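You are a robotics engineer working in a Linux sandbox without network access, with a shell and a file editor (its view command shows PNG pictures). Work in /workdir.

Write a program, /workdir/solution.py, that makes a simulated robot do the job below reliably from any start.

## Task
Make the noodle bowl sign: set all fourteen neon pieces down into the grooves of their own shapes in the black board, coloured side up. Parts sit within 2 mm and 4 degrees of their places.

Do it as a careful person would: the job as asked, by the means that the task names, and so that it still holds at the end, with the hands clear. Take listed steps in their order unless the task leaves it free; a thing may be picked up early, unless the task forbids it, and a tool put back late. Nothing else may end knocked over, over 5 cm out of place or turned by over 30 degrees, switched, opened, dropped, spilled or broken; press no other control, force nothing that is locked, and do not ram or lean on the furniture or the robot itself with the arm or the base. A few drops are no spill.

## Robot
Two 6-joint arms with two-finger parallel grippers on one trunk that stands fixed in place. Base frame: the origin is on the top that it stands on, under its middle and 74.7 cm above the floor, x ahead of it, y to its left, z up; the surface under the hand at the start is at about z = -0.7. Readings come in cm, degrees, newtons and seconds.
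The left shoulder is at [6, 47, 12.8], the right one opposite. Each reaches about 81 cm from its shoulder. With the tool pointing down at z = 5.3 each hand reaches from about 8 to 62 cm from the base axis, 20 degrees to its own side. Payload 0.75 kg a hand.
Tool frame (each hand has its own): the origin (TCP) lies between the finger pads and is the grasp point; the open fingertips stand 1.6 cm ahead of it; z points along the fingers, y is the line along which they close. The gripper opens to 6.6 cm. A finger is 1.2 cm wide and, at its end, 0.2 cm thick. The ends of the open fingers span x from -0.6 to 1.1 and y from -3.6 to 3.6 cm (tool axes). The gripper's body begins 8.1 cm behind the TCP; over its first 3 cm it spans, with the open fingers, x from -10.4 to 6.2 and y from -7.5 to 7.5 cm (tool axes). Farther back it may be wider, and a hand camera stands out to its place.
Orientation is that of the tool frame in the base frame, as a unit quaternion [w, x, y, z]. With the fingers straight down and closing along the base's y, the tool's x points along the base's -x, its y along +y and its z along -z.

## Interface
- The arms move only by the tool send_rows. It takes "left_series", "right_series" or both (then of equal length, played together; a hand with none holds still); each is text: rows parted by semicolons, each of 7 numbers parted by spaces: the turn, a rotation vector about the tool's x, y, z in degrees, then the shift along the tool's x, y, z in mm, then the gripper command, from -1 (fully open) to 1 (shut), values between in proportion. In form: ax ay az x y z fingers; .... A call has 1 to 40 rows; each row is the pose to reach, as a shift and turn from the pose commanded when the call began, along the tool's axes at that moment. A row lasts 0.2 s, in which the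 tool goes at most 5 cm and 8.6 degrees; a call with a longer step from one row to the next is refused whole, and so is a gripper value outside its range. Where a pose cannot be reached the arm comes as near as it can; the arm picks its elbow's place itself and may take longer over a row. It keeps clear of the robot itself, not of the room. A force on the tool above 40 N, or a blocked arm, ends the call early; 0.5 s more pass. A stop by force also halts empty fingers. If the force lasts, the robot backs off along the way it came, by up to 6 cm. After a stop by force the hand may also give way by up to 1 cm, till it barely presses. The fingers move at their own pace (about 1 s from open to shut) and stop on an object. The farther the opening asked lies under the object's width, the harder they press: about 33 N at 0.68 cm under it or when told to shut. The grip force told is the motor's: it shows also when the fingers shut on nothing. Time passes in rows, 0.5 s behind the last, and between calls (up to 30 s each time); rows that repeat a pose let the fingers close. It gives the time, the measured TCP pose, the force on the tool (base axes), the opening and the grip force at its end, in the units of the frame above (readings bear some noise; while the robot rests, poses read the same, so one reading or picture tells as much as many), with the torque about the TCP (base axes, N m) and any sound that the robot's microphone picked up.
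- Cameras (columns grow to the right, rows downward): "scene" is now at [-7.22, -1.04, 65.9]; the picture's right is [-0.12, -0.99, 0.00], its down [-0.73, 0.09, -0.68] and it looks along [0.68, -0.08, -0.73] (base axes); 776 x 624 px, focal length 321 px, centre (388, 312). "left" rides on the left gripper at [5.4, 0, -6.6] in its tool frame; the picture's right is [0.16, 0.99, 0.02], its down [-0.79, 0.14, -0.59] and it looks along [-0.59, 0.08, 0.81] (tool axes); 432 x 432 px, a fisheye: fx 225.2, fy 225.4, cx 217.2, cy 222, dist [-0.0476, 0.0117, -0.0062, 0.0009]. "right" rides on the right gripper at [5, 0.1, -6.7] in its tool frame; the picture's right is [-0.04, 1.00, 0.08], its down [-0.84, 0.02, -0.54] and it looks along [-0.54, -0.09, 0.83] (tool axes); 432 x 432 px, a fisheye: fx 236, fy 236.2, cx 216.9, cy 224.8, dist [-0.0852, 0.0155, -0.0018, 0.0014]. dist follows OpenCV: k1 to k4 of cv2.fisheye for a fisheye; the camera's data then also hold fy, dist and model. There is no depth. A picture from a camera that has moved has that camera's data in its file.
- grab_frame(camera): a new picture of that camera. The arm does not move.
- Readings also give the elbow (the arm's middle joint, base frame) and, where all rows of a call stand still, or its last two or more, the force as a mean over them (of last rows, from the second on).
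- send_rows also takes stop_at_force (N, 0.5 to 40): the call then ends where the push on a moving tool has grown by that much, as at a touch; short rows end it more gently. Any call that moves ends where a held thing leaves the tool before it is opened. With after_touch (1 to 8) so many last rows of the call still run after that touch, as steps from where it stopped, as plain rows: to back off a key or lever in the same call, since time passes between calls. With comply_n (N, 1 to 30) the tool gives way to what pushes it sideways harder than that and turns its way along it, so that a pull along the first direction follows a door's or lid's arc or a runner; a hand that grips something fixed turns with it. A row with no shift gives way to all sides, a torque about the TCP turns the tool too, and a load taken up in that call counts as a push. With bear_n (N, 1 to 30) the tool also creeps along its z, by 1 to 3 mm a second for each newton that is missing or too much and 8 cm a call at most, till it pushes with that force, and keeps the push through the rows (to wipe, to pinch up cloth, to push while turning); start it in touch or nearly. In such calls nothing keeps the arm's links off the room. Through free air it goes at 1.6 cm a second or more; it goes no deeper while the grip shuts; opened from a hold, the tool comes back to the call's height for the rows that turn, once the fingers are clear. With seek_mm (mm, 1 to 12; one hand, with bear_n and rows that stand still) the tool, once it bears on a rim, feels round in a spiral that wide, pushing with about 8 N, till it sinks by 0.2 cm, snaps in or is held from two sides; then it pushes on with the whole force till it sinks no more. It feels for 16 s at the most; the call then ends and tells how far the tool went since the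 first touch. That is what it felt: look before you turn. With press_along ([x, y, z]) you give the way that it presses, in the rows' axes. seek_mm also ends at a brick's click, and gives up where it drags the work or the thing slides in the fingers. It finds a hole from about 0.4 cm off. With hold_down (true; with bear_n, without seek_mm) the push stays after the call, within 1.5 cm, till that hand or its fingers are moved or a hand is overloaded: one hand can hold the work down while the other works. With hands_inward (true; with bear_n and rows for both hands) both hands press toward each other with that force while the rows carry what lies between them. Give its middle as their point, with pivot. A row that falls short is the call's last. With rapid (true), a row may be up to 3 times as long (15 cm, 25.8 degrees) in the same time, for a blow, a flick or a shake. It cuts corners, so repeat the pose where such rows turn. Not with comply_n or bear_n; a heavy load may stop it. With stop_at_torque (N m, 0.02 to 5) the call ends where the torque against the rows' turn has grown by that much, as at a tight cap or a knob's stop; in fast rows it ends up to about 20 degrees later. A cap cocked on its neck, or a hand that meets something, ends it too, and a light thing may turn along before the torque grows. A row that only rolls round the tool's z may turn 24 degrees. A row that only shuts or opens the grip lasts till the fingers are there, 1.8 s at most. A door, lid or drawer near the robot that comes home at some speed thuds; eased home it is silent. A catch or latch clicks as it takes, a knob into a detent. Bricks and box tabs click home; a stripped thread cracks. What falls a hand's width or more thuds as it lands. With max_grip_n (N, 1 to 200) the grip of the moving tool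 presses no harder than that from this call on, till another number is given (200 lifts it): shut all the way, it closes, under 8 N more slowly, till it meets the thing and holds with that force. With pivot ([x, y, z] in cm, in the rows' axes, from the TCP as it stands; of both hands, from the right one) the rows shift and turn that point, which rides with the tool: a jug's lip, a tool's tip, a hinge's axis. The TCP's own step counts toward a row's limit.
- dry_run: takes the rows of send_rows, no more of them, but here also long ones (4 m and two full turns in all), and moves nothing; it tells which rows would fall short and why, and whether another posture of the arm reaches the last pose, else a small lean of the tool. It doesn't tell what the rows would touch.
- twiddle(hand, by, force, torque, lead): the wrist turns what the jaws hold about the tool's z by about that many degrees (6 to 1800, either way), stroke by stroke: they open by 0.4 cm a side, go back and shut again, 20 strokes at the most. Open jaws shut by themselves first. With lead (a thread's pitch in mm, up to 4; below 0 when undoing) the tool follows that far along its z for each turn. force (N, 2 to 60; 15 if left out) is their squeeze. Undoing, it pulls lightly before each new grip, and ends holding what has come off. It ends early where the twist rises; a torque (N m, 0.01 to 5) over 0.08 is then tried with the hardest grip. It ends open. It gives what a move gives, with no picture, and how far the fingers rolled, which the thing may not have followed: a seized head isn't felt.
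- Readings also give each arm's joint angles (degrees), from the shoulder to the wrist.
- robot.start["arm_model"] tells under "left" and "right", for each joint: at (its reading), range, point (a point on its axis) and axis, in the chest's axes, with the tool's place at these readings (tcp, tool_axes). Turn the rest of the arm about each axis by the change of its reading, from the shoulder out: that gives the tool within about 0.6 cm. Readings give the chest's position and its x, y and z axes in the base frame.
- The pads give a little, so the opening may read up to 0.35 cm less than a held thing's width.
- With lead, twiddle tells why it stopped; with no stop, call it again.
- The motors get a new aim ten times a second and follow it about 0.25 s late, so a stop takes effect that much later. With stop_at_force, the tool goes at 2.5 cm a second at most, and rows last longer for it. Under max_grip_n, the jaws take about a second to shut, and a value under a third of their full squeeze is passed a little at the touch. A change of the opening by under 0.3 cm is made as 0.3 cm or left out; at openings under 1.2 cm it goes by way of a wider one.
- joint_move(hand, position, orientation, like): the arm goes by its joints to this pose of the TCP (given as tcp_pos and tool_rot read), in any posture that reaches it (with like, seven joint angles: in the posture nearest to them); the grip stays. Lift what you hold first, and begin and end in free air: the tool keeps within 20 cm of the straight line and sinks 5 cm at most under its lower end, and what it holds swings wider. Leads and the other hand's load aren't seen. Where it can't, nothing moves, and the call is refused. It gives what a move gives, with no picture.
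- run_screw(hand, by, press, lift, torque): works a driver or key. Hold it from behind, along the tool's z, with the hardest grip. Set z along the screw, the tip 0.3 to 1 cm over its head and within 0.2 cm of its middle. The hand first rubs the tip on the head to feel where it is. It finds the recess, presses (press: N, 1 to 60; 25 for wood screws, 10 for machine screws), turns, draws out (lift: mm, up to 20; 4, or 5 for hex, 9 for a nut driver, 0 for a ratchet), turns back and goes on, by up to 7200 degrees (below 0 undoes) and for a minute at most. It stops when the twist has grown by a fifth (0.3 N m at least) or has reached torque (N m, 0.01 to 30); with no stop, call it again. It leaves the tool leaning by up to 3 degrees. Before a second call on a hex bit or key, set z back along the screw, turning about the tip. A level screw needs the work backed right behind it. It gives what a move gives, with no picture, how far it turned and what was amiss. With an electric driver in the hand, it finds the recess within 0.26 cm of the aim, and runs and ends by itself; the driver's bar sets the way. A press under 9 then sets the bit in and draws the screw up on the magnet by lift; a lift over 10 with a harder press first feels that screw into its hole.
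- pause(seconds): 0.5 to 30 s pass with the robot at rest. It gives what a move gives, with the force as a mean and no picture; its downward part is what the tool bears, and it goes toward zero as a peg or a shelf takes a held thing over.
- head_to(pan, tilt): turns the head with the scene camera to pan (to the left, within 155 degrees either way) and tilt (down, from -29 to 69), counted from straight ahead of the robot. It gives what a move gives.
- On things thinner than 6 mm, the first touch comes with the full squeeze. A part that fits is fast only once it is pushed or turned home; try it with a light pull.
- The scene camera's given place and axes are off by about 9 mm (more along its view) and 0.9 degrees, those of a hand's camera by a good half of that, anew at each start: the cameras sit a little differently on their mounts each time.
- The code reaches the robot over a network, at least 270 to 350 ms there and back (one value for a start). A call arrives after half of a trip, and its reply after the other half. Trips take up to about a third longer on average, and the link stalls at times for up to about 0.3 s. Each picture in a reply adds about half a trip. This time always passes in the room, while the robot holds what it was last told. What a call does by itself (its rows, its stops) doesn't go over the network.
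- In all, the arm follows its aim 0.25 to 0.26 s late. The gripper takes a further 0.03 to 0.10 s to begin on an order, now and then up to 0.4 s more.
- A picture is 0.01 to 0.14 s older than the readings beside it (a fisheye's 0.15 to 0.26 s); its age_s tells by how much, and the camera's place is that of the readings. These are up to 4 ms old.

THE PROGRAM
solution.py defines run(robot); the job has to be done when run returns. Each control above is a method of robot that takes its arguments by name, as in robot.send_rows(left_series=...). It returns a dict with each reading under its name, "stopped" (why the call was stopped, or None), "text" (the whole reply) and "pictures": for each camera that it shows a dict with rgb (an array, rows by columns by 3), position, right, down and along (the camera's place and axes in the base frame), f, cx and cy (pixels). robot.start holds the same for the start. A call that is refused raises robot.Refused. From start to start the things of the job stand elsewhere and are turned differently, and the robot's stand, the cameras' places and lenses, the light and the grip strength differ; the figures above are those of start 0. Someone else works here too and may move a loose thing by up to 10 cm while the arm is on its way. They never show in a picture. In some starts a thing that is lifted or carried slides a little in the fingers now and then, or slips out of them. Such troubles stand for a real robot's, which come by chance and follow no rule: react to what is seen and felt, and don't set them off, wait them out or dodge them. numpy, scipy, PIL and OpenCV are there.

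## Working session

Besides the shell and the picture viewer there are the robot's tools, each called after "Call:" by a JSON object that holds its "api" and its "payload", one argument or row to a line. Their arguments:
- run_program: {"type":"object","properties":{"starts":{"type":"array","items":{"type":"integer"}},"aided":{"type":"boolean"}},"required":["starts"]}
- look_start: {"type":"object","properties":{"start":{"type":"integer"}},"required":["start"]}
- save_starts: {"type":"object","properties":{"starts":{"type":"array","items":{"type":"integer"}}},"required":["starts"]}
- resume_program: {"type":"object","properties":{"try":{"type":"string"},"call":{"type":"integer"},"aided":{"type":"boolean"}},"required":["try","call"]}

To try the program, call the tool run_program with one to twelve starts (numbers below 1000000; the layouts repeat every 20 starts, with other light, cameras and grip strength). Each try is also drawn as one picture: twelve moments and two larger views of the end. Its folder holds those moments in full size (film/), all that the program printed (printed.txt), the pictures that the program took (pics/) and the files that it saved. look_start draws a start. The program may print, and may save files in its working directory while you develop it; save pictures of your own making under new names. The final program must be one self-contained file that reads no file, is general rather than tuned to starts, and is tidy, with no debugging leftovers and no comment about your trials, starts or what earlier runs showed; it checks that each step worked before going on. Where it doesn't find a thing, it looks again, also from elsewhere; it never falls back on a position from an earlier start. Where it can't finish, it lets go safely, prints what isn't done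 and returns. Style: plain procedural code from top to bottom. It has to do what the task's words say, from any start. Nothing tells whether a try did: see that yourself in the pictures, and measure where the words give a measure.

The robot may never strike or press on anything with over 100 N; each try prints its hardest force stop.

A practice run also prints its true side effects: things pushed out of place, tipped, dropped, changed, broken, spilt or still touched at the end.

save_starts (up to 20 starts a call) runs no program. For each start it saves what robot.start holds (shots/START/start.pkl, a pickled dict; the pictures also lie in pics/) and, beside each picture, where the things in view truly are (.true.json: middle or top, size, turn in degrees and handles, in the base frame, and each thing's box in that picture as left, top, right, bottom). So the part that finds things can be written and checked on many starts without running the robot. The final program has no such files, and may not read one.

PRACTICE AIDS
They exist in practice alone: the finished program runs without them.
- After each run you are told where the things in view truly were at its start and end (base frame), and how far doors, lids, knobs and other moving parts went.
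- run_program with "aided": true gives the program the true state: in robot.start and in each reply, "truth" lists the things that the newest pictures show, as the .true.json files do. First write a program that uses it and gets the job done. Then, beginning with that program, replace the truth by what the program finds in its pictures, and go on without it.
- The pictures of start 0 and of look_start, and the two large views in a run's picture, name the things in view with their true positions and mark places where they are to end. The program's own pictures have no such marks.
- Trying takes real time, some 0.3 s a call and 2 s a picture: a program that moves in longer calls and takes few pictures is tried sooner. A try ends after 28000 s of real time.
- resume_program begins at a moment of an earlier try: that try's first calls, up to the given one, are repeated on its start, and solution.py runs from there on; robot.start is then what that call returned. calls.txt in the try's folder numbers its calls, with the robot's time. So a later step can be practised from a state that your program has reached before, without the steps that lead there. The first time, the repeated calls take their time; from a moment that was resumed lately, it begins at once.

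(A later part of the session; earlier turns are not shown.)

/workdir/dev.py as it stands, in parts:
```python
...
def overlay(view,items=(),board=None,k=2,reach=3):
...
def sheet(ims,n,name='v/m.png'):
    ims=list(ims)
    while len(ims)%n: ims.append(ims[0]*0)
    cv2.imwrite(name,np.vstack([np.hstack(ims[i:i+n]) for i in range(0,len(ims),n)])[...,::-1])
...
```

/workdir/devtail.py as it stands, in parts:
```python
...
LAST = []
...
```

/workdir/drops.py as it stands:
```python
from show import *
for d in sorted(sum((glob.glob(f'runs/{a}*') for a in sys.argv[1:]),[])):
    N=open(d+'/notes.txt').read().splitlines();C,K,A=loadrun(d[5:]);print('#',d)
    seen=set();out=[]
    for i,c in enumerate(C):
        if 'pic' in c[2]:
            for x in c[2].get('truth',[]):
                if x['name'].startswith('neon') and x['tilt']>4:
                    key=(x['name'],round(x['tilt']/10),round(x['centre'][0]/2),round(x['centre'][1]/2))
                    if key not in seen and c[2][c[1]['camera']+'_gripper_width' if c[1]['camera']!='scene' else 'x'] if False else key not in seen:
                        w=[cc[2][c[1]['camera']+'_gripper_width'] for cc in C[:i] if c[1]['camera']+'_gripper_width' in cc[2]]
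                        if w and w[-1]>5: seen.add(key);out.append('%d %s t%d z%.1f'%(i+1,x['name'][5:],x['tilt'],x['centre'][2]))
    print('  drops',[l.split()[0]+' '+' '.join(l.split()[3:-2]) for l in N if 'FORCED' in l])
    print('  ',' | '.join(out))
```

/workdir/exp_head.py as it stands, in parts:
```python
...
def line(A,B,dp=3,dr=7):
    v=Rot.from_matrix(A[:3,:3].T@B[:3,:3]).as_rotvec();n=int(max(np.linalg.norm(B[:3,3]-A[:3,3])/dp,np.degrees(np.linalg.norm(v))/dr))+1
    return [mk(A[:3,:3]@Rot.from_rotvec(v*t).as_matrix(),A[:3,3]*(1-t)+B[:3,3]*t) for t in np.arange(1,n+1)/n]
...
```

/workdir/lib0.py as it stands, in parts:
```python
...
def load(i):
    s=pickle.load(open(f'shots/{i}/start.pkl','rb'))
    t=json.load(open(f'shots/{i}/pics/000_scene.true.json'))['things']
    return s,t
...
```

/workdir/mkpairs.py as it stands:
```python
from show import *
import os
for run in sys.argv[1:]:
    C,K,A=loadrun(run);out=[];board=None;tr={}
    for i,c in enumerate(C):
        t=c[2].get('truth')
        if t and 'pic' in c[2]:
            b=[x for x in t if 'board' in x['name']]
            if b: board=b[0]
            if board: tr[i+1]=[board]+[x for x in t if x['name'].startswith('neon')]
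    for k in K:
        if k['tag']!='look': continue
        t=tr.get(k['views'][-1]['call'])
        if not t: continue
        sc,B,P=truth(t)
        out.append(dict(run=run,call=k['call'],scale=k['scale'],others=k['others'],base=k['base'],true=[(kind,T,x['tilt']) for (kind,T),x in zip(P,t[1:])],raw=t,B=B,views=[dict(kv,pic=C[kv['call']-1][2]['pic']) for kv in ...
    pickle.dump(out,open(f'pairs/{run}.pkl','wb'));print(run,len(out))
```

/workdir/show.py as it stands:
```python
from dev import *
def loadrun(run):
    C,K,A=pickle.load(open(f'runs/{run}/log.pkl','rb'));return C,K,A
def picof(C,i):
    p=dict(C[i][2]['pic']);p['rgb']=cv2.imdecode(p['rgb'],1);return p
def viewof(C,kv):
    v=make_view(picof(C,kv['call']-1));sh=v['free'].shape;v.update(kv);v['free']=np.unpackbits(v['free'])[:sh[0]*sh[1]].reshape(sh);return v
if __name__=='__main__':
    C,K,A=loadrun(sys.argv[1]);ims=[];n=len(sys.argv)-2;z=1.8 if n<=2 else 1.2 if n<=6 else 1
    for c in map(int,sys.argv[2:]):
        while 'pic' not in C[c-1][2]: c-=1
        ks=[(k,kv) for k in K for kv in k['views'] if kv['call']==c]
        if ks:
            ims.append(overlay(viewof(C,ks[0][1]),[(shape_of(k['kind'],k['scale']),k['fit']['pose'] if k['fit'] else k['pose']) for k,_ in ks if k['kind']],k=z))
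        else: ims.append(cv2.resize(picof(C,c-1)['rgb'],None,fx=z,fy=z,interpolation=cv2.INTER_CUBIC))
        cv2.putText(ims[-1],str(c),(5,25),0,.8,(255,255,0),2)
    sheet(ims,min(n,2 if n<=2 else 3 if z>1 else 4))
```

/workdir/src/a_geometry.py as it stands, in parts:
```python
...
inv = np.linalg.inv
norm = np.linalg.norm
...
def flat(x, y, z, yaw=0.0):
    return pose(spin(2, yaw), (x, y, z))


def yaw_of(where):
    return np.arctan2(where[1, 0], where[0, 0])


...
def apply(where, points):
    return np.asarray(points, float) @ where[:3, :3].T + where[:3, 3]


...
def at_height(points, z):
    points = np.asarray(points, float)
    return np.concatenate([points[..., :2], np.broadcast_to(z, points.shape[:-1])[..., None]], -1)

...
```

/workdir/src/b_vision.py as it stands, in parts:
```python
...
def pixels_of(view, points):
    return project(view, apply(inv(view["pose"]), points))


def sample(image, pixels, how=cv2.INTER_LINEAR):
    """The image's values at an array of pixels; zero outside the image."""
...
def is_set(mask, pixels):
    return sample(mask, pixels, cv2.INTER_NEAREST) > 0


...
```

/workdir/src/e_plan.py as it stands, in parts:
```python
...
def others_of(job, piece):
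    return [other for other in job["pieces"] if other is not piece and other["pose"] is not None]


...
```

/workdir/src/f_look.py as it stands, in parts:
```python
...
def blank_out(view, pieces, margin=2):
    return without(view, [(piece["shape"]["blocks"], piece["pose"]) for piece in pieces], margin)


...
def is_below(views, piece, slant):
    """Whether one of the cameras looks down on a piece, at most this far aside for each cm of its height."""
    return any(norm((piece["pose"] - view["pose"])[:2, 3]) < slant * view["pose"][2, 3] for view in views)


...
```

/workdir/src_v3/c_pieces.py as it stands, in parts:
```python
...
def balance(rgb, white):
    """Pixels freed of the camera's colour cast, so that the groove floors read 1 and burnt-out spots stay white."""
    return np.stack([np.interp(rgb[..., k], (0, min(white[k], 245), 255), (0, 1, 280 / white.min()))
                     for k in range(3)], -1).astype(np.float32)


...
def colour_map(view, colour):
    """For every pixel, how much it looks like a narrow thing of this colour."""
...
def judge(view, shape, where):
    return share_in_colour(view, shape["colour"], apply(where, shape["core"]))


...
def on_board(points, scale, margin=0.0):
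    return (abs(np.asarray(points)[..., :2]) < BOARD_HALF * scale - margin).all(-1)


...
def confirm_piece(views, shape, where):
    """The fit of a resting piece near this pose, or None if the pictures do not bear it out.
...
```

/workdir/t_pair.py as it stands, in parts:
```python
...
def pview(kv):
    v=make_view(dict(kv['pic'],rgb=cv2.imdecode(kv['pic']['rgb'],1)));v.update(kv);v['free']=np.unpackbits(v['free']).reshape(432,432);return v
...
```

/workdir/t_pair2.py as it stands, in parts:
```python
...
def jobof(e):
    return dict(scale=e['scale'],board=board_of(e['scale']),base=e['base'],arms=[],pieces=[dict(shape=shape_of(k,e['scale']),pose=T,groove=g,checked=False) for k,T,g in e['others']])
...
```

Call:
{"api": "run_program", "payload": {
  "starts": [24,28,30,32,35,37,38,22],
  "aided": true
}}

```text
start 24: the program ran to its end; ended at 1719 s after 832 calls; force stops 0; side effects: none; picture: runs/012_start24/film.png
truly, at the start (base frame, cm): grooved sign board middle [35.2, -5.0, 0.4], turned -86.0 degrees; neon bowl arc middle [43.4, 29.3, 1.1], turned 87.0 degrees; neon rim bar middle [37.5, -44.2, 1.1], turned 0.0 degrees; neon foot bar middle [19.6, 33.3, 1.1], turned 106.0 degrees; neon zigzag middle [36.9, 28.8, 1.1], turned -92.0 degrees; neon steam wave middle [27.9, 37.2, 1.1], turned 141.0 degrees; neon steam wave middle [29.2, 31.8, 1.1], turned 101.0 degrees; neon steam wave middle [29.4, 25.4, 1.1], turned -84.0 degrees; neon chopstick bar middle [42.6, -37.7, 1.1], turned -178.0 degrees; neon chopstick bar middle [27.5, -39.6, 1.1], turned -180.0 degrees; neon long bar middle [34.4, -48.5, 1.1], turned 4.0 degrees; neon letter p middle [37.3, -30.8, 1.1], turned 104.0 degrees; neon letter h middle [46.8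, -31.1, 1.1], turned -90.0 degrees; neon letter o middle [25.2, -34.1, 1.1], turned -39.0 degrees; neon accent hook middle [21.4, 24.2, 1.1], turned -136.0 degrees; grey parts tray middle [34.7, 29.7, 0.4], turned -87.0 degrees
truly, at the end (base frame, cm): grooved sign board middle [35.2, -5.0, 0.4], turned -86.0 degrees; neon bowl arc middle [27.0, 1.7, 1.3], turned -86.0 degrees; neon rim bar middle [34.0, 2.2, 1.3], turned -86.0 degrees; neon foot bar middle [20.3, 1.2, 1.3], turned 94.0 degrees; neon zigzag middle [29.5, 1.8, 1.3], turned -86.0 degrees; neon steam wave middle [41.7, 11.7, 1.3], turned 94.0 degrees; neon steam wave middle [44.5, 7.7, 1.3], turned 94.0 degrees; neon steam wave middle [32.6, 21.7, 1.3], turned -22.0 degrees; neon chopstick bar middle [43.4, -6.3, 1.3], turned 157.0 degrees; neon chopstick bar middle [43.9, -2.7, 1.3], turned -18.0 degrees; neon long bar middle [35.8, -13.3, 1.3], turned 4.0 degrees; neon letter p middle [47.5, -18.9, 1.3], turned -86.0 degrees; neon letter h middle [38.1, -19.3, 1.3], turned 94.0 degrees; neon letter o middle [24.9, -20.9, 1.3], turned -86.0 degrees; neon accent hook middle [31.1, -19.4, 1.3], turned -87.0 degrees; red jumper lead middle [34.0, 55.4, 0.4]
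The steam wave slipped out of the fingers.
Not done, not seated: steam wave
calls 832 real 1238

start 28: the program ran to its end; ended at 1017 s after 475 calls; force stops 0; side effects: none; picture: runs/012_start28/film.png
truly, at the start (base frame, cm): grooved sign board middle [40.1, -3.8, 0.5], turned -92.0 degrees; neon bowl arc middle [48.4, 29.5, 1.2], turned -90.0 degrees; neon rim bar middle [41.7, -43.1, 1.2], turned -170.0 degrees; neon foot bar middle [25.0, 32.6, 1.2], turned -86.0 degrees; neon zigzag middle [41.3, 27.6, 1.2], turned -63.0 degrees; neon steam wave middle [34.7, 35.0, 1.2], turned -29.0 degrees; neon steam wave middle [30.9, 30.3, 1.2], turned -107.0 degrees; neon steam wave middle [33.2, 23.3, 1.2], turned 78.0 degrees; neon chopstick bar middle [47.2, -38.7, 1.2], turned -172.0 degrees; neon chopstick bar middle [33.2, -38.1, 1.2], turned -167.0 degrees; neon long bar middle [40.1, -48.0, 1.2], turned -171.0 degrees; neon letter p middle [40.9, -31.9, 1.2], turned 31.0 degrees; neon letter h middle [50.1, -31.2, 1.2], turned -71.0 degrees; neon letter o middle [31.5, -33.0, 1.2], turned 110.0 degrees; neon accent hook middle [23.5, 23.8, 1.2], turned -4.0 degrees; grey parts tray middle [38.4, 28.8, 0.6], turned -91.0 degrees
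truly, at the end (base frame, cm): grooved sign board middle [40.1, -3.8, 0.5], turned -92.0 degrees; neon bowl arc middle [33.6, 3.0, 1.4], turned -93.0 degrees; neon rim bar middle [39.8, 2.7, 1.4], turned 88.0 degrees; neon foot bar middle [27.6, 3.2, 1.4], turned 87.0 degrees; neon zigzag middle [35.8, 2.9, 1.4], turned -92.0 degrees; neon steam wave middle [47.4, 2.8, 1.4], turned -93.0 degrees; neon steam wave middle [47.7, 10.3, 1.4], turned -93.0 degrees; neon steam wave middle [49.7, 6.5, 1.4], turned 89.0 degrees; neon chopstick bar middle [47.2, -5.8, 1.4], turned -30.0 degrees; neon chopstick bar middle [48.1, -2.7, 1.4], turned -25.0 degrees; neon long bar middle [39.7, -11.3, 1.4], turned 178.0 degrees; neon letter p middle [49.5, -17.4, 1.4], turned -93.0 degrees; neon letter h middle [41.2, -16.7, 1.4], turned -93.0 degrees; neon letter o middle [29.4, -16.8, 1.4], turned -93.0 degrees; neon accent hook middle [35.0, -16.1, 1.4], turned -92.0 degrees; red jumper plug middle [24.0, 56.6, 1.0], turned -106.0 degrees
All fourteen pieces are seated.
calls 475 real 858

start 30: the program ran to its end; ended at 1080 s after 516 calls; force stops 0; side effects: none; picture: runs/012_start30/film.png
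truly, at the start (base frame, cm): grooved sign board middle [38.3, -2.1, -0.1], turned -9.0 degrees; neon bowl arc middle [52.3, 37.2, 0.6], turned 105.0 degrees; neon rim bar middle [35.9, -37.9, 0.6], turned 175.0 degrees; neon foot bar middle [31.9, 41.6, 0.6], turned -19.0 degrees; neon zigzag middle [46.2, 34.4, 0.6], turned 94.0 degrees; neon steam wave middle [40.2, 41.9, 0.6], turned 77.0 degrees; neon steam wave middle [39.3, 37.2, 0.6], turned -63.0 degrees; neon steam wave middle [38.1, 31.4, 0.6], turned 73.0 degrees; neon chopstick bar middle [41.6, -35.1, 0.6], turned 163.0 degrees; neon chopstick bar middle [28.5, -33.4, 0.6], turned -157.0 degrees; neon long bar middle [33.2, -40.7, 0.6], turned 178.0 degrees; neon letter p middle [45.4, -29.9, 0.6], turned 44.0 degrees; neon letter h middle [36.5, -27.2, 0.6], turned 80.0 degrees; neon letter o middle [24.2, -28.0, 0.6], turned -80.0 degrees; neon accent hook middle [32.2, 31.8, 0.6], turned 148.0 degrees; brown parts tray middle [34.3, -33.3, 0.0], turned -95.0 degrees
truly, at the end (base frame, cm): grooved sign board middle [38.3, -2.1, -0.1], turned -9.0 degrees; neon bowl arc middle [30.6, -8.1, 0.8], turned -8.0 degrees; neon rim bar middle [31.5, -1.7, 0.8], turned 171.0 degrees; neon foot bar middle [29.7, -14.1, 0.8], turned 171.0 degrees; neon zigzag middle [31.0, -5.9, 0.8], turned -9.0 degrees; neon steam wave middle [28.9, 8.8, 0.8], turned -9.0 degrees; neon steam wave middle [32.3, 6.0, 0.8], turned 171.0 degrees; neon steam wave middle [24.8, 7.2, 0.8], turned -9.0 degrees; neon chopstick bar middle [38.0, 6.2, 0.8], turned -121.0 degrees; neon chopstick bar middle [41.1, 5.0, 0.8], turned -126.0 degrees; neon long bar middle [45.8, -3.4, 0.8], turned 81.0 degrees; neon letter p middle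 [53.2, 5.9, 0.8], turned -9.0 degrees; neon letter h middle [51.6, -2.5, 0.8], turned 171.0 degrees; neon letter o middle [50.3, -14.6, 0.8], turned -9.0 degrees; neon accent hook middle [50.2, -8.7, 0.8], turned -9.0 degrees; white jumper plug middle [32.8, 56.7, 0.3], turned -89.0 degrees
All fourteen pieces are seated.
calls 516 real 855

start 32: the program ran to its end; ended at 1116 s after 508 calls; force stops 0; side effects: none; picture: runs/012_start32/film.png
truly, at the start (base frame, cm): grooved sign board middle [44.2, -10.4, 0.2], turned -81.0 degrees; neon bowl arc middle [48.6, 23.3, 1.0], turned 104.0 degrees; neon rim bar middle [45.5, -46.9, 1.0], turned -171.0 degrees; neon foot bar middle [25.3, 26.1, 1.0], turned -56.0 degrees; neon zigzag middle [42.2, 19.4, 1.0], turned 94.0 degrees; neon steam wave middle [34.5, 29.4, 1.0], turned 120.0 degrees; neon steam wave middle [32.0, 23.9, 1.0], turned -47.0 degrees; neon steam wave middle [36.2, 17.8, 1.0], turned 113.0 degrees; neon chopstick bar middle [53.1, -41.6, 1.0], turned -173.0 degrees; neon chopstick bar middle [36.5, -44.7, 1.0], turned 28.0 degrees; neon long bar middle [45.8, -52.3, 1.0], turned -168.0 degrees; neon letter p middle [53.9, -34.3, 1.0], turned 148.0 degrees; neon letter h middle [42.9, -37.1, 1.0], turned 84.0 degrees; neon letter o middle [32.6, -40.2, 1.0], turned 92.0 degrees; neon accent hook middle [27.4, 17.7, 1.0], turned -116.0 degrees; grey parts tray middle [39.6, 22.9, 0.3], turned -81.0 degrees
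truly, at the end (base frame, cm): grooved sign board middle [44.2, -10.4, 0.2], turned -81.0 degrees; neon bowl arc middle [36.0, -4.6, 1.2], turned -82.0 degrees; neon rim bar middle [42.5, -3.7, 1.2], turned 99.0 degrees; neon foot bar middle [29.7, -5.7, 1.2], turned -82.0 degrees; neon zigzag middle [38.2, -4.3, 1.2], turned -82.0 degrees; neon steam wave middle [50.4, -1.9, 1.2], turned -81.0 degrees; neon steam wave middle [49.2, 5.9, 1.2], turned 98.0 degrees; neon steam wave middle [52.1, 2.3, 1.2], turned -81.0 degrees; neon chopstick bar middle [52.1, -10.9, 1.2], turned -18.0 degrees; neon chopstick bar middle [52.3, -7.5, 1.2], turned 166.0 degrees; neon long bar middle [45.3, -18.3, 1.2], turned -171.0 degrees; neon letter p middle [56.9, -22.6, 1.2], turned -81.0 degrees; neon letter h middle [48.0, -23.8, 1.2], turned -81.0 degrees; neon letter o middle [35.6, -26.2, 1.2], turned -81.0 degrees; neon accent hook middle [41.3, -24.3, 1.2], turned -82.0 degrees; green jumper lead middle [32.1, 55.0, 0.3]
All fourteen pieces are seated.
calls 508 real 870

start 35: the program ran to its end; ended at 989 s after 464 calls; force stops 0; side effects: none; picture: runs/012_start35/film.png
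truly, at the start (base frame, cm): grooved sign board middle [39.5, -2.8, -0.3], turned -90.0 degrees; neon bowl arc middle [46.7, 33.2, 0.4], turned 102.0 degrees; neon rim bar middle [47.3, -40.2, 0.4], turned -173.0 degrees; neon foot bar middle [22.4, 36.2, 0.4], turned 111.0 degrees; neon zigzag middle [38.1, 32.2, 0.4], turned 116.0 degrees; neon steam wave middle [32.2, 39.5, 0.4], turned -151.0 degrees; neon steam wave middle [32.0, 32.6, 0.4], turned 79.0 degrees; neon steam wave middle [33.6, 25.3, 0.4], turned 62.0 degrees; neon chopstick bar middle [50.9, -35.8, 0.4], turned -169.0 degrees; neon chopstick bar middle [35.1, -38.7, 0.4], turned -173.0 degrees; neon long bar middle [42.8, -43.7, 0.4], turned -176.0 degrees; neon letter p middle [42.6, -29.4, 0.4], turned 125.0 degrees; neon letter h middle [51.9, -29.9, 0.4], turned -93.0 degrees; neon letter o middle [29.8, -31.8, 0.4], turned -174.0 degrees; neon accent hook middle [25.1, 25.1, 0.4], turned -12.0 degrees; grey parts tray middle [36.5, 32.6, -0.2], turned -88.0 degrees
truly, at the end (base frame, cm): grooved sign board middle [39.5, -2.8, -0.3], turned -90.0 degrees; neon bowl arc middle [32.2, 4.1, 0.6], turned -90.0 degrees; neon rim bar middle [38.8, 4.1, 0.6], turned 90.0 degrees; neon foot bar middle [25.8, 4.1, 0.6], turned 90.0 degrees; neon zigzag middle [34.5, 4.0, 0.6], turned -90.0 degrees; neon steam wave middle [46.9, 4.7, 0.6], turned 90.0 degrees; neon steam wave middle [46.8, 12.7, 0.6], turned 90.0 degrees; neon steam wave middle [49.1, 8.7, 0.6], turned 90.0 degrees; neon chopstick bar middle [48.0, -1.1, 0.6], turned -22.0 degrees; neon chopstick bar middle [47.2, -4.6, 0.6], turned -27.0 degrees; neon long bar middle [39.5, -10.8, 0.6], turned -180.0 degrees; neon letter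 p middle [50.4, -16.8, 0.6], turned -90.0 degrees; neon letter h middle [41.3, -16.6, 0.6], turned 90.0 degrees; neon letter o middle [28.7, -17.3, 0.6], turned -90.0 degrees; neon accent hook middle [34.7, -16.2, 0.6], turned -90.0 degrees; white jumper plug middle [25.5, 55.4, 0.1], turned -88.0 degrees
All fourteen pieces are seated.
calls 464 real 779

start 37: the program ran to its end; ended at 1083 s after 495 calls; force stops 0; side effects: none; picture: runs/012_start37/film.png
truly, at the start (base frame, cm): grooved sign board middle [38.2, -5.9, 0.4], turned -86.0 degrees; neon bowl arc middle [45.0, 31.6, 1.2], turned -97.0 degrees; neon rim bar middle [43.0, -42.7, 1.2], turned -176.0 degrees; neon foot bar middle [21.3, 34.7, 1.2], turned 69.0 degrees; neon zigzag middle [35.8, 29.8, 1.2], turned -94.0 degrees; neon steam wave middle [28.2, 37.8, 1.2], turned -25.0 degrees; neon steam wave middle [26.9, 29.9, 1.2], turned 90.0 degrees; neon steam wave middle [30.1, 23.6, 1.2], turned 90.0 degrees; neon chopstick bar middle [48.0, -39.6, 1.2], turned -179.0 degrees; neon chopstick bar middle [31.5, -40.3, 1.2], turned -177.0 degrees; neon long bar middle [39.6, -47.9, 1.2], turned -176.0 degrees; neon letter p middle [48.5, -32.6, 1.2], turned -11.0 degrees; neon letter h middle [39.0, -33.0, 1.2], turned -76.0 degrees; neon letter o middle [28.3, -34.1, 1.2], turned 64.0 degrees; neon accent hook middle [22.2, 25.7, 1.2], turned -76.0 degrees; grey parts tray middle [35.1, 30.3, 0.5], turned -87.0 degrees
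truly, at the end (base frame, cm): grooved sign board middle [38.2, -5.9, 0.4], turned -86.0 degrees; neon bowl arc middle [30.0, 0.9, 1.4], turned -87.0 degrees; neon rim bar middle [37.1, 1.4, 1.4], turned 94.0 degrees; neon foot bar middle [23.2, 0.6, 1.4], turned 94.0 degrees; neon zigzag middle [32.5, 1.1, 1.4], turned -87.0 degrees; neon steam wave middle [45.6, 2.4, 1.4], turned -87.0 degrees; neon steam wave middle [45.0, 10.9, 1.4], turned 93.0 degrees; neon steam wave middle [47.7, 6.8, 1.4], turned 93.0 degrees; neon chopstick bar middle [47.1, -3.7, 1.4], turned -19.0 degrees; neon chopstick bar middle [46.5, -7.3, 1.4], turned -23.0 degrees; neon long bar middle [38.6, -14.4, 1.4], turned -177.0 degrees; neon letter p middle [50.4, -20.1, 1.4], turned -87.0 degrees; neon letter h middle [40.9, -20.4, 1.4], turned -87.0 degrees; neon letter o middle [27.5, -21.9, 1.4], turned -87.0 degrees; neon accent hook middle [33.8, -20.4, 1.4], turned -87.0 degrees; green jumper lead middle [33.7, 61.3, 0.5]
All fourteen pieces are seated.
calls 495 real 857

start 38: the program ran to its end; ended at 1152 s after 553 calls; force stops 0; side effects: none; picture: runs/012_start38/film.png
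truly, at the start (base frame, cm): grooved sign board middle [39.8, 0.6, 0.6], turned -98.0 degrees; neon bowl arc middle [54.6, 34.4, 1.4], turned 82.0 degrees; neon rim bar middle [36.1, -37.2, 1.4], turned 175.0 degrees; neon foot bar middle [32.3, 41.2, 1.4], turned 52.0 degrees; neon zigzag middle [47.2, 37.1, 1.4], turned 81.0 degrees; neon steam wave middle [39.6, 43.2, 1.4], turned -139.0 degrees; neon steam wave middle [39.3, 36.3, 1.4], turned 35.0 degrees; neon steam wave middle [39.9, 29.9, 1.4], turned 100.0 degrees; neon chopstick bar middle [43.7, -34.6, 1.4], turned 179.0 degrees; neon chopstick bar middle [26.5, -32.1, 1.4], turned 170.0 degrees; neon long bar middle [33.0, -41.7, 1.4], turned 177.0 degrees; neon letter p middle [45.3, -27.5, 1.4], turned 178.0 degrees; neon letter h middle [36.4, -26.8, 1.4], turned 153.0 degrees; neon letter o middle [25.3, -27.0, 1.4], turned -79.0 degrees; neon accent hook middle [31.4, 30.9, 1.4], turned -72.0 degrees; grey parts tray middle [45.0, 35.9, 0.7], turned -98.0 degrees
truly, at the end (base frame, cm): grooved sign board middle [39.8, 0.6, 0.6], turned -98.0 degrees; neon bowl arc middle [33.0, 9.1, 1.6], turned -98.0 degrees; neon rim bar middle [40.1, 8.1, 1.6], turned 82.0 degrees; neon foot bar middle [26.0, 10.1, 1.6], turned -98.0 degrees; neon zigzag middle [35.5, 8.8, 1.6], turned -98.0 degrees; neon steam wave middle [48.9, 7.5, 1.6], turned 82.0 degrees; neon steam wave middle [50.0, 16.1, 1.6], turned -98.0 degrees; neon steam wave middle [51.9, 11.5, 1.6], turned -98.0 degrees; neon chopstick bar middle [49.2, 1.1, 1.6], turned 150.0 degrees; neon chopstick bar middle [47.9, -2.6, 1.6], turned 145.0 degrees; neon long bar middle [38.5, -8.1, 1.6], turned 172.0 degrees; neon letter p middle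 [49.2, -16.2, 1.6], turned -98.0 degrees; neon letter h middle [39.7, -14.6, 1.6], turned 82.0 degrees; neon letter o middle [25.9, -13.4, 1.6], turned -98.0 degrees; neon accent hook middle [32.6, -13.1, 1.6], turned -96.0 degrees; blue jumper lead middle [30.4, -54.5, 0.6]
All fourteen pieces are seated.
calls 553 real 952

start 22: the program ran to its end; ended at 1342 s after 596 calls; force stops 0; side effects: none; picture: runs/012_start22/film.png
truly, at the start (base frame, cm): grooved sign board middle [41.7, 3.1, 0.0], turned 14.0 degrees; neon bowl arc middle [46.2, 38.0, 0.7], turned -88.0 degrees; neon rim bar middle [37.1, -34.2, 0.7], turned -2.0 degrees; neon foot bar middle [26.3, 36.5, 0.7], turned 60.0 degrees; neon zigzag middle [40.8, 32.4, 0.7], turned 100.0 degrees; neon steam wave middle [34.9, 41.0, 0.7], turned 67.0 degrees; neon steam wave middle [32.7, 35.2, 0.7], turned -64.0 degrees; neon steam wave middle [35.9, 29.2, 0.7], turned 10.0 degrees; neon chopstick bar middle [44.9, -27.4, 0.7], turned -166.0 degrees; neon chopstick bar middle [28.8, -30.7, 0.7], turned -163.0 degrees; neon long bar middle [35.0, -38.4, 0.7], turned -174.0 degrees; neon letter p middle [36.0, -24.0, 0.7], turned -33.0 degrees; neon letter h middle [25.3, -22.6, 0.7], turned 125.0 degrees; neon letter o middle [43.1, -21.5, 0.7], turned -167.0 degrees; neon accent hook middle [26.7, 28.7, 0.7], turned -21.0 degrees; brown parts tray middle [35.3, -29.1, 0.1], turned -86.0 degrees
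truly, at the end (base frame, cm): grooved sign board middle [41.7, 3.1, 0.0], turned 14.0 degrees; neon bowl arc middle [36.7, -5.5, 0.9], turned 14.0 degrees; neon rim bar middle [35.2, 0.9, 0.9], turned -166.0 degrees; neon foot bar middle [38.3, -11.7, 0.9], turned 14.0 degrees; neon zigzag middle [36.2, -3.3, 0.9], turned 14.0 degrees; neon steam wave middle [28.5, 9.6, 0.9], turned 14.0 degrees; neon steam wave middle [25.3, 6.6, 0.9], turned -166.0 degrees; neon steam wave middle [32.9, 8.4, 0.9], turned -166.0 degrees; neon chopstick bar middle [41.6, 10.9, 0.9], turned 77.0 degrees; neon chopstick bar middle [38.2, 10.9, 0.9], turned 82.0 degrees; neon long bar middle [49.3, 4.9, 0.9], turned 104.0 degrees; neon letter p middle [52.5, 16.7, 0.9], turned 14.0 degrees; neon letter h middle [54.4, 8.1, 0.9], turned -166.0 degrees; neon letter o middle [58.0, -4.0, 0.9], turned 15.0 degrees; neon accent hook middle [55.6, 1.6, 0.9], turned 14.0 degrees; white jumper lead middle [32.6, 58.4, 0.1]
All fourteen pieces are seated.
calls 596 real 1044
```

```bash
cd /workdir && python3 ev.py 012; python3 drops.py 012_start24; python3 mkpairs.py 012_start24
```

```text
# 012_start22 moves 19 wiggles 16 unconf 2 checks 5 calls 596 n 14 xy 1.0 z -0.4..-0.4 yaw 1.1 tilt 0 []
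    letter H right None 2.1 tilt 0 0 lean 0 :: 126 GRIP FAILED
# 012_start24 moves 16 wiggles 16 unconf 22 checks 7 calls 832 n 14 xy 135.7 z -1.0..-1.0 yaw 63.7 tilt 90 [(np.float64(135.73676353242337), np.float64(-1.0142406312577168), np.float64(63.69999999999999), 90, 'steam wave')]
    long bar right 3 0.5 tilt 0 0 lean 0 :: 238 NOT SEATED
    steam wave left 9 0.6 tilt 0 0 lean 0 :: 435 STOPPED in row 16 (left hand): the held thing left the tool; the commanded pose is now the measu
    steam wave left 9 0.6 tilt 0 0 lean 0 :: 444 LOST steam wave
    steam wave left 9 0.6 tilt 0 0 lean 0 :: 444 NOT SEATED
    steam wave left 9 0.6 tilt 0 0 lean 0 :: 444 SEARCH 1
    bowl arc left 0 2.0 tilt 0 0 lean 0 :: 605 SEARCH 1
    bowl arc left 0 2.0 tilt 0 0 lean 0 :: 680 SEARCH 1
    bowl arc left 0 2.0 tilt 0 0 lean 0 :: 755 SEARCH 1
# 012_start28 moves 15 wiggles 21 unconf 1 checks 4 calls 475 n 14 xy 1.1 z 0.1..0.1 yaw 1.5 tilt 0 []
    steam wave left 8 1.2 tilt 12 0 lean 0 :: 173 GRIP FAILED
# 012_start30 moves 16 wiggles 16 unconf 4 checks 4 calls 516 n 14 xy 1.4 z -0.2..-0.2 yaw 0.8 tilt 0 []
# 012_start32 moves 15 wiggles 14 unconf 12 checks 7 calls 508 n 14 xy 1.3 z 0.5..0.5 yaw 0.7 tilt 0 []
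# 012_start35 moves 15 wiggles 14 unconf 3 checks 2 calls 464 n 14 xy 1.3 z -0.5..-0.5 yaw 0.4 tilt 0 []
    zigzag left 6 0.9 tilt 0 0 lean 0 :: 205 GRIP FAILED
# 012_start37 moves 15 wiggles 16 unconf 7 checks 5 calls 495 n 14 xy 1.3 z -0.1..-0.1 yaw 0.5 tilt 0 []
    chopstick right 5 0.6 tilt 0 0 lean 0 :: 193 SEARCH 1
# 012_start38 moves 17 wiggles 18 unconf 9 checks 6 calls 553 n 14 xy 1.9 z -0.4..-0.4 yaw 1.7 tilt 0 []
    long bar right 3 0.5 tilt 0 0 lean 0 :: 422 NOT SEATED
# runs/012_start24
  drops []
   438 steam wave t90 z1.3
012_start24 116
```

```bash
cd /workdir && python3 show.py 012_start24 438 440 442 444 && grep -n "" runs/012_start24/notes.txt | awk -F: '{split($2,a," "); if (a[1]>=425 && a[1]<=446) print $2}' | cut -c1-130
```

```text
428 aimed
428   off steam wave 7 [1.1 0.6 4.9] 4
428 ===== steam wave left 9 0.6 tilt 0 0 lean 0 [-30.8  -3.5  -0.7]
430 close True 62 1.0 1.0 1.0 [ 0.3  0.4  1.1  0.0 -0.0 -0.0]
434 shut 1.14 [ 0.6  0.7  0.4 -0.3  0.0 -0.0]
435 STOPPED send_rows stopped in row 16 (left hand)
440 aimed
440 UNCONFIRMED steam wave None True False [1.0 0.0 1.0] 0.05 -0.9
440   off steam wave 7 [0.8 2.3 2.5] 0
440   off steam wave 8 [0.6 2.9 2.9] 0
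444 aimed
444 UNCONFIRMED steam wave None True False [1.0 0.0 1.0] 0.07 -0.9
444   off rim bar 1 [0.4 1.0 5.7] 1
444   off steam wave 7 [0.6 1.3 1.8] 0
444   off steam wave 8 [1.4 1.4 1.7] 0
444 LOST steam wave
444 NOT SEATED
444 SEARCH 1
```

View /workdir/v/m.png

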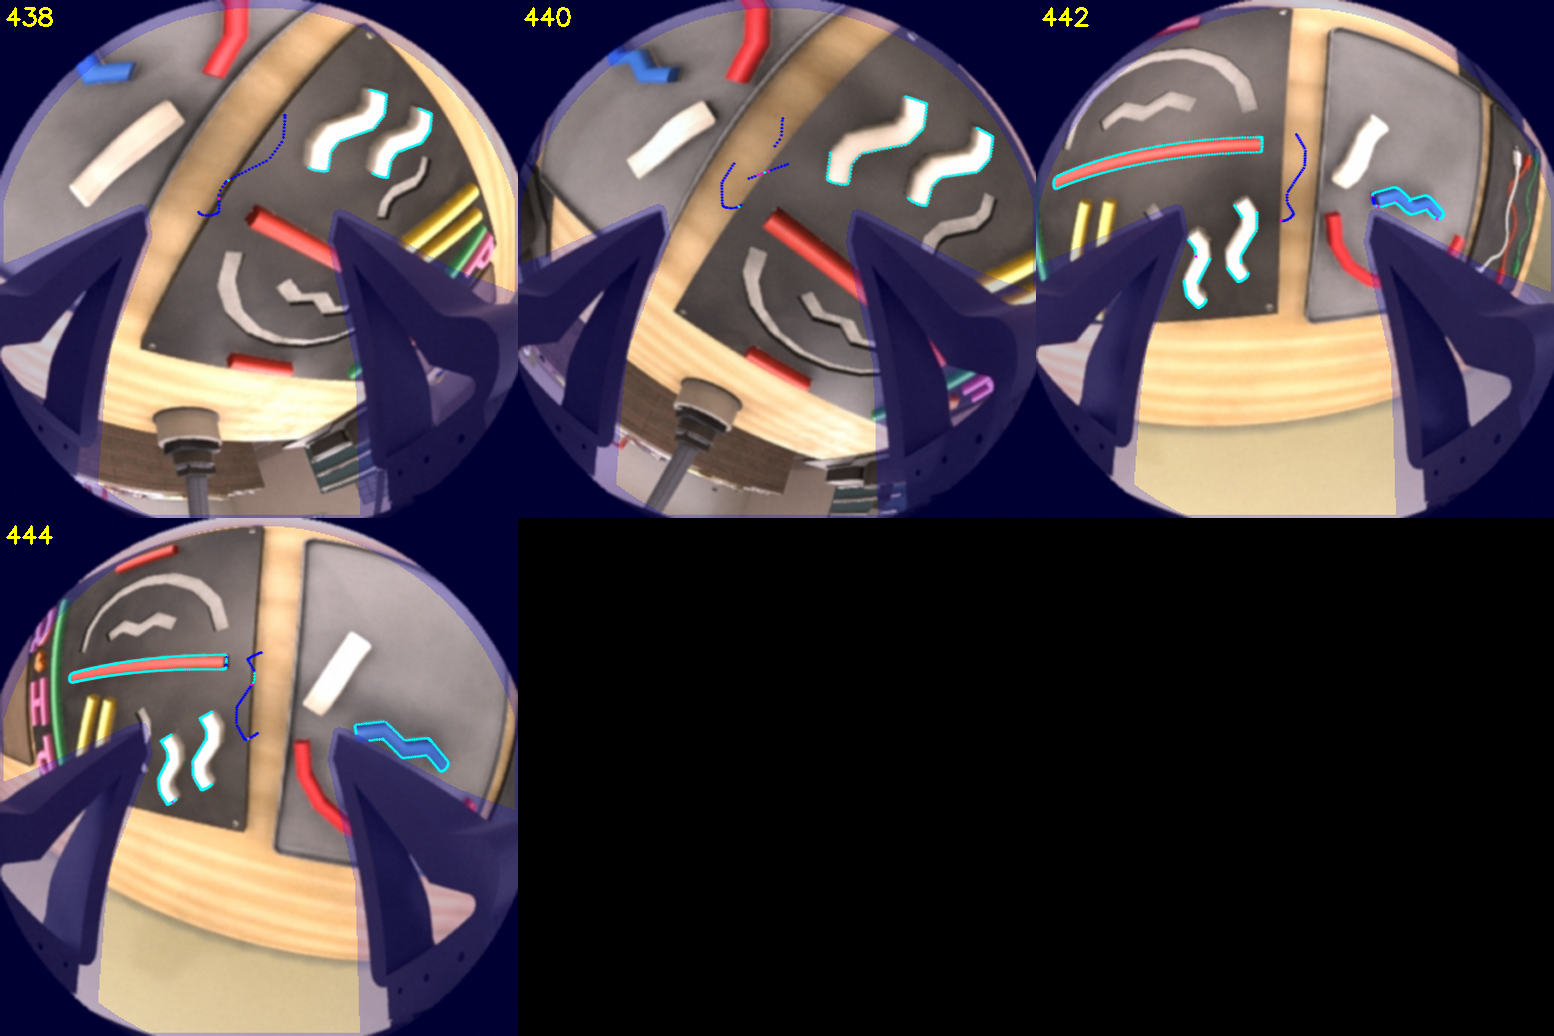

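```bash
cd /workdir && python3 - <<'E'
import pickle,glob
for f in sorted(glob.glob('pairs/01*.pkl')):
    E=pickle.load(open(f,'rb'));seen={}
    for e in E:
        for x in e['raw'][1:]:
            if x['tilt']>40: seen.setdefault((x['name'][5:],round(x['centre'][0]),round(x['centre'][1]),x['tilt']),[]).append(e['call']);X=x
    print(f[6:-4],[(*k,v[0],v[-1]) for k,v in seen.items()][:14])
print(X)
E
```

```text
011_start11 [('steam wave', 46, 16, 90, 528, 867)]
011_start14 [('foot bar', 43, 21, 90, 112, 146), ('foot bar', 44, 21, 90, 161, 161), ('foot bar', 44, 22, 90, 177, 229)]
011_start16 [('chopstick bar', 43, -12, 87, 411, 557), ('chopstick bar', 43, -12, 86, 580, 584), ('chopstick bar', 43, -12, 90, 608, 613), ('chopstick bar', 43, -12, 85, 637, 930), ('foot bar', 25, 25, 90, 658, 1202), ('chopstick bar', 44, -11, 90, 957, 1202)]
011_start19 [('chopstick bar', 46, -18, 89, 343, 351), ('chopstick bar', 47, -18, 89, 369, 414), ('chopstick bar', 47, -18, 90, 431, 431), ('chopstick bar', 48, -18, 90, 445, 1165), ('chopstick bar', 42, -7, 90, 482, 494), ('chopstick bar', 41, -7, 90, 510, 598), ('chopstick bar', 41, -8, 90, 552, 556), ('chopstick bar', 40, -7, 90, 613, 1165), ('chopstick bar', 40, -8, 90, 995, 1054), ('long bar', 40, 4, 90, 995, 1054), ('rim bar', 47, -9, 90, 1018, 1054), ('rim bar', 47, -8, 90, 1069, 1085), ('long bar', 40, 5, 90, 1069, 1118), ('rim bar', 48, -8, 90, 1102, 1165)]
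011_start2 [('rim bar', 40, -8, 92, 425, 445), ('rim bar', 40, -7, 92, 464, 493), ('rim bar', 41, -7, 90, 511, 1646)]
011_start5 [('foot bar', 24, 45, 90, 195, 371), ('foot bar', 25, 45, 90, 385, 399), ('foot bar', 25, 46, 90, 412, 412), ('foot bar', 26, 46, 90, 427, 472), ('foot bar', 27, 47, 90, 487, 847)]
012_start24 [('steam wave', 33, 22, 90, 440, 830)]
{'name': 'neon steam wave', 'centre': [32.6, 21.7, 1.3], 'size': [2.7, 7.7, 2.0], 'yaw': -22.0, 'tilt': 90, 'foot_top_z': [-0.8, 3.3]}
```

```bash
cd /workdir && cat > t_lie.py <<'E'
from t_pair2 import *
def strip(v,sh,T,h,up):
    pts=apply(T,apply(sh['posture'],at_height(build_shape_c(sh['kind'],sh['scale'])['spine'],h*sh['scale']))+(0,0,up*sh['scale']))
    px=pixels_of(v,pts);ok=is_set(v['free'],px)
    if ok.sum()<3: return np.nan,np.nan
    b=balance(sample(v['rgb'],px[ok])[None],v['white'])
    return (sample(colour_map(v,'white'),px[ok])>.3).mean(), np.median(b.min(-1))
build_shape_c=shape_of
def variants(kind,sc):
    out=[(shape_of(kind,sc),0)]
    for side in ((1,-1) if kind=='zigzag' else (1,)): out+=[(shape_of(kind,sc,side),t) for t in (0,np.pi)]
    return out
def one(f):
    out=[];rng=np.random.default_rng(0)
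    for e in pickle.load(open(f,'rb')):
        job=jobof(e);raw=[pview(kv) for kv in e['views']];sc=e['scale']
        for (kind,T,tilt),x in zip(e['true'],e['raw'][1:]):
            sh=shape_of(kind,sc)
            if not sh['straight']: continue
            if tilt<40 and rng.random()>.4: continue
            c=apply(inv(e['B']),x['centre']);T=flat(*c[:2],c[2]-(.6 if tilt>40 else .96)*sc,yaw_of(T))
            if T[2,3]>2: continue
            p=dict(pose=T,shape=sh)
            if min(judge(v,sh,T)[0] for v in raw)<.6 or not is_below(raw,p,.9): continue
            oth=[q for q in others_of(job,None) if not(q['shape']['kind']==kind and norm((q['pose']-T)[:2,3])<2.5)]
            views=[blank_out(v,oth) for v in raw];res=[]
            for s,t in variants(kind,sc):
                ok=confirm_piece(views,s,T@flat(0,0,0,t));fit=LAST[0]
                st=np.array([strip(v,s,fit['pose'],.22,.6) for v in views]) if s['side'] else np.zeros((2,2))
                res.append(dict(ok=bool(ok),share=fit['share'],pose=fit['pose'],strip=st[:,0],val=st[:,1],dz=fit['pose'][2,3]-T[2,3]))
            ang=[np.degrees(np.arctan2(*(inv(T)@v['pose'])[1:3,3])) for v in raw]
            out.append(dict(kind=kind,run=e['run'],call=e['call'],tilt=tilt,res=res,ang=ang,seated=bool(T[2,3]<-.4 and on_board(T[:3,3],sc))))
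    return out
if __name__=='__main__':
    from multiprocessing import Pool
    with Pool(2) as p: R=sum(p.map(one,sorted(glob.glob('pairs/01*.pkl'))),[])
    pickle.dump(R,open('/tmp/L.pkl','wb'))
E
time python3 t_lie.py; python3 - <<'E'
import pickle,numpy as np
np.set_printoptions(precision=2,suppress=True,linewidth=200)
R=pickle.load(open('/tmp/L.pkl','rb'))
import cv2
im=np.full((620,1240,3),255,np.uint8);rng=np.random.default_rng(0)
for r in R:
    u,*L=r['res'];b=max(L,key=lambda l:np.nan_to_num(l['strip']).mean()+l['share'])
    if not(u['ok'] or b['ok']): continue
    col=(0,0,255) if r['tilt']>40 else (0,160,0) if r['seated'] else (255,0,0)
    for k,s in enumerate((np.nan_to_num(b['strip']).min(),np.nan_to_num(b['strip']).mean())):
        cv2.circle(im,(int(k*620+20+560*s+rng.normal()*2),int(310-600*(b['share']-u['share']))),3,col,1)
cv2.line(im,(0,310),(1240,310),(0,0,0));cv2.line(im,(610,0),(610,620),(0,0,0))
cv2.imwrite('v/m.png',im);print(len(R),sum(r['tilt']>40 for r in R))
E
```

```text
492 222
real	0m41.879s
user	1m13.113s
sys	0m0.632s
```

View /workdir/v/m.png

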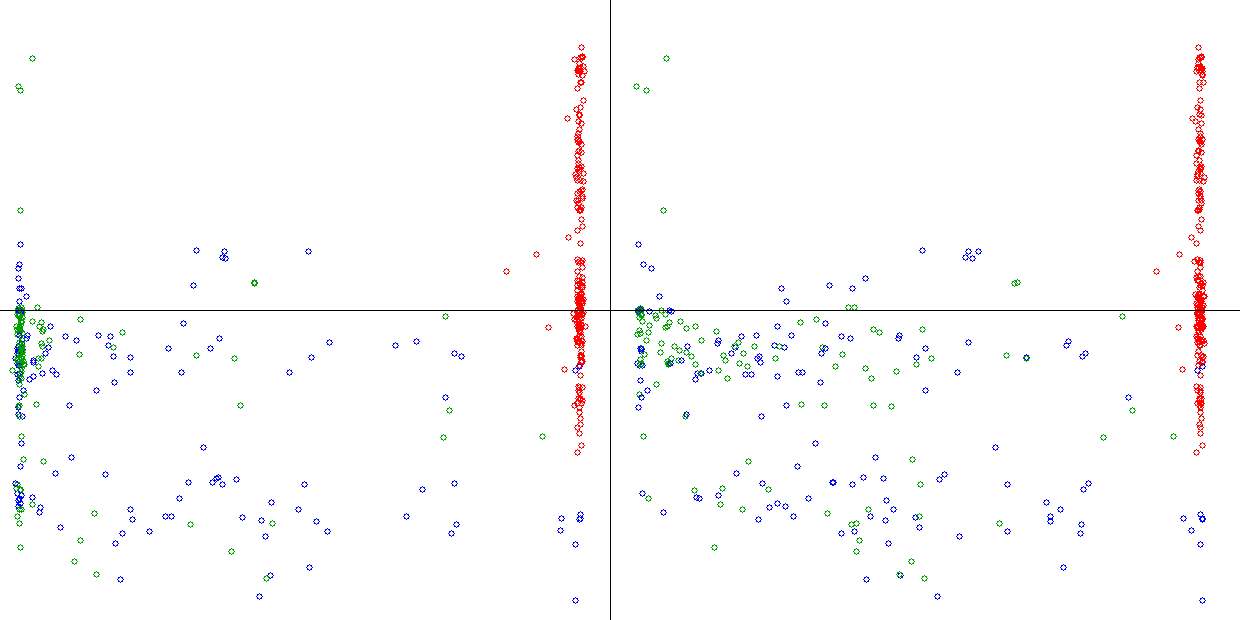

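```bash
cd /workdir && python3 - <<'E'
import pickle,numpy as np
np.set_printoptions(precision=2,suppress=True,linewidth=200)
R=pickle.load(open('/tmp/L.pkl','rb'))
both=0;neg=[]
for r in R:
    u,*L=r['res'];b=max(L,key=lambda l:np.nan_to_num(l['strip']).mean()+l['share'])
    s=np.nan_to_num(b['strip']).min()
    if r['tilt']<40 and s>.75: print('up',r['run'],r['call'],r['kind'],np.array(r['ang']).round(),'s %.2f'%s,b['ok'],'%.2f %.2f'%(b['share'],u['share']))
    if r['tilt']>40:
        both+=all(np.nan_to_num(l['strip']).min()>.8 and l['ok'] for l in L)
        neg.append((b['ok'],b['share'],b['dz']))
neg=np.array(neg);print('both',both,'ok',neg[:,0].mean(),'share',np.percentile(neg[:,1],[0,5,25,50]),'dz',np.percentile(neg[:,2],[0,5,50,95,100]))
E
```

```text
up 011_start11 397 chopstick [20. -7.] s 0.76 True 0.85 1.00
up 011_start11 711 foot bar [-15.   9.] s 0.93 True 0.78 0.99
up 011_start11 863 foot bar [-18.  10.] s 0.77 True 0.83 1.00
up 011_start14 60 foot bar [ -9. -18.] s 1.00 False 0.61 1.00
up 011_start16 60 foot bar [ 3. 20.] s 0.97 True 0.63 1.00
up 011_start16 68 foot bar [28. 13.] s 1.00 True 0.65 1.00
up 011_start16 81 rim bar [5. 3.] s 1.00 True 0.90 1.00
up 011_start16 81 long bar [13.  9.] s 0.78 True 0.92 1.00
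up 011_start16 86 foot bar [ 9. 12.] s 1.00 False 0.51 1.00
up 011_start16 194 foot bar [28. 13.] s 1.00 True 0.66 1.00
up 011_start16 207 long bar [13.  9.] s 0.78 True 0.93 1.00
up 011_start16 215 long bar [-12.  14.] s 0.77 True 0.62 1.00
up 011_start16 265 rim bar [6. 2.] s 0.99 True 0.90 1.00
up 011_start16 286 foot bar [ 2. 20.] s 0.97 True 0.65 1.00
up 011_start16 294 foot bar [28. 13.] s 1.00 True 0.65 1.00
up 011_start16 327 long bar [-12.  14.] s 0.78 True 0.66 0.95
up 011_start16 363 long bar [-12.  14.] s 0.78 True 0.64 0.99
up 011_start2 1596 foot bar [-44. -28.] s 0.76 True 0.99 1.00
both 3 ok 0.9009009009009009 share [0.65 0.68 0.78 0.9 ] dz [-0.67 -0.2  -0.03  0.23  0.31]
```

```bash
cd /workdir && cat > t_lie2.py <<'E'
from t_lie import *
R=pickle.load(open('/tmp/L.pkl','rb'))
def best(r): 
    L=r['res'][1:];i=int(np.argmax([np.nan_to_num(l['strip']).mean()+l['share'] for l in L]));return L[i]
print('val lying',np.nanpercentile([best(r)['val'].min() for r in R if r['tilt']>40],[0,2,10,50]),'upright',np.nanpercentile([best(r)['val'].min() for r in R if r['tilt']<40 and best(r)['strip'].min()>.75],[50,90,100]))
rng=np.random.default_rng(1)
X=[r for r in R if r['tilt']>40 and (best(r)['share']<.8 or not best(r)['ok'])];X=[X[i] for i in rng.choice(len(X),5,replace=False)]
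X+=[r for r in R if (r['run'],r['call'],r['kind']) in [('011_start16',81,'rim bar')]]
ims=[]
for r in X:
    e=[e for e in pickle.load(open(f"pairs/{r['run']}.pkl",'rb')) if e['call']==r['call']][0];b=best(r);sh=shape_of(r['kind'],e['scale'],1)
    print(r['run'],r['call'],r['kind'],b['ok'],round(b['share'],2),np.round(r['ang']))
    for kv in e['views']:
        v=pview(kv);im=overlay(v,[(sh,b['pose'])],k=3,reach=2);c=np.clip(pixels_of(v,b['pose'][:3,3][None])[0]*3,190,1296-190).astype(int)
        ims.append(im[c[1]-190:c[1]+190,c[0]-190:c[0]+190])
sheet(ims,4)
E
python3 t_lie2.py
```

```text
val lying [0.8  0.87 0.94 1.19] upright [0.44 0.69 0.73]
011_start19 858 chopstick False 0.95 [21. -1.]
011_start14 146 foot bar True 0.69 [-16.  10.]
011_start2 1345 rim bar True 0.79 [-34. -16.]
011_start5 412 foot bar True 0.78 [  5. -20.]
011_start19 775 chopstick False 0.94 [-22. -14.]
011_start16 81 rim bar True 0.9 [5. 3.]
```

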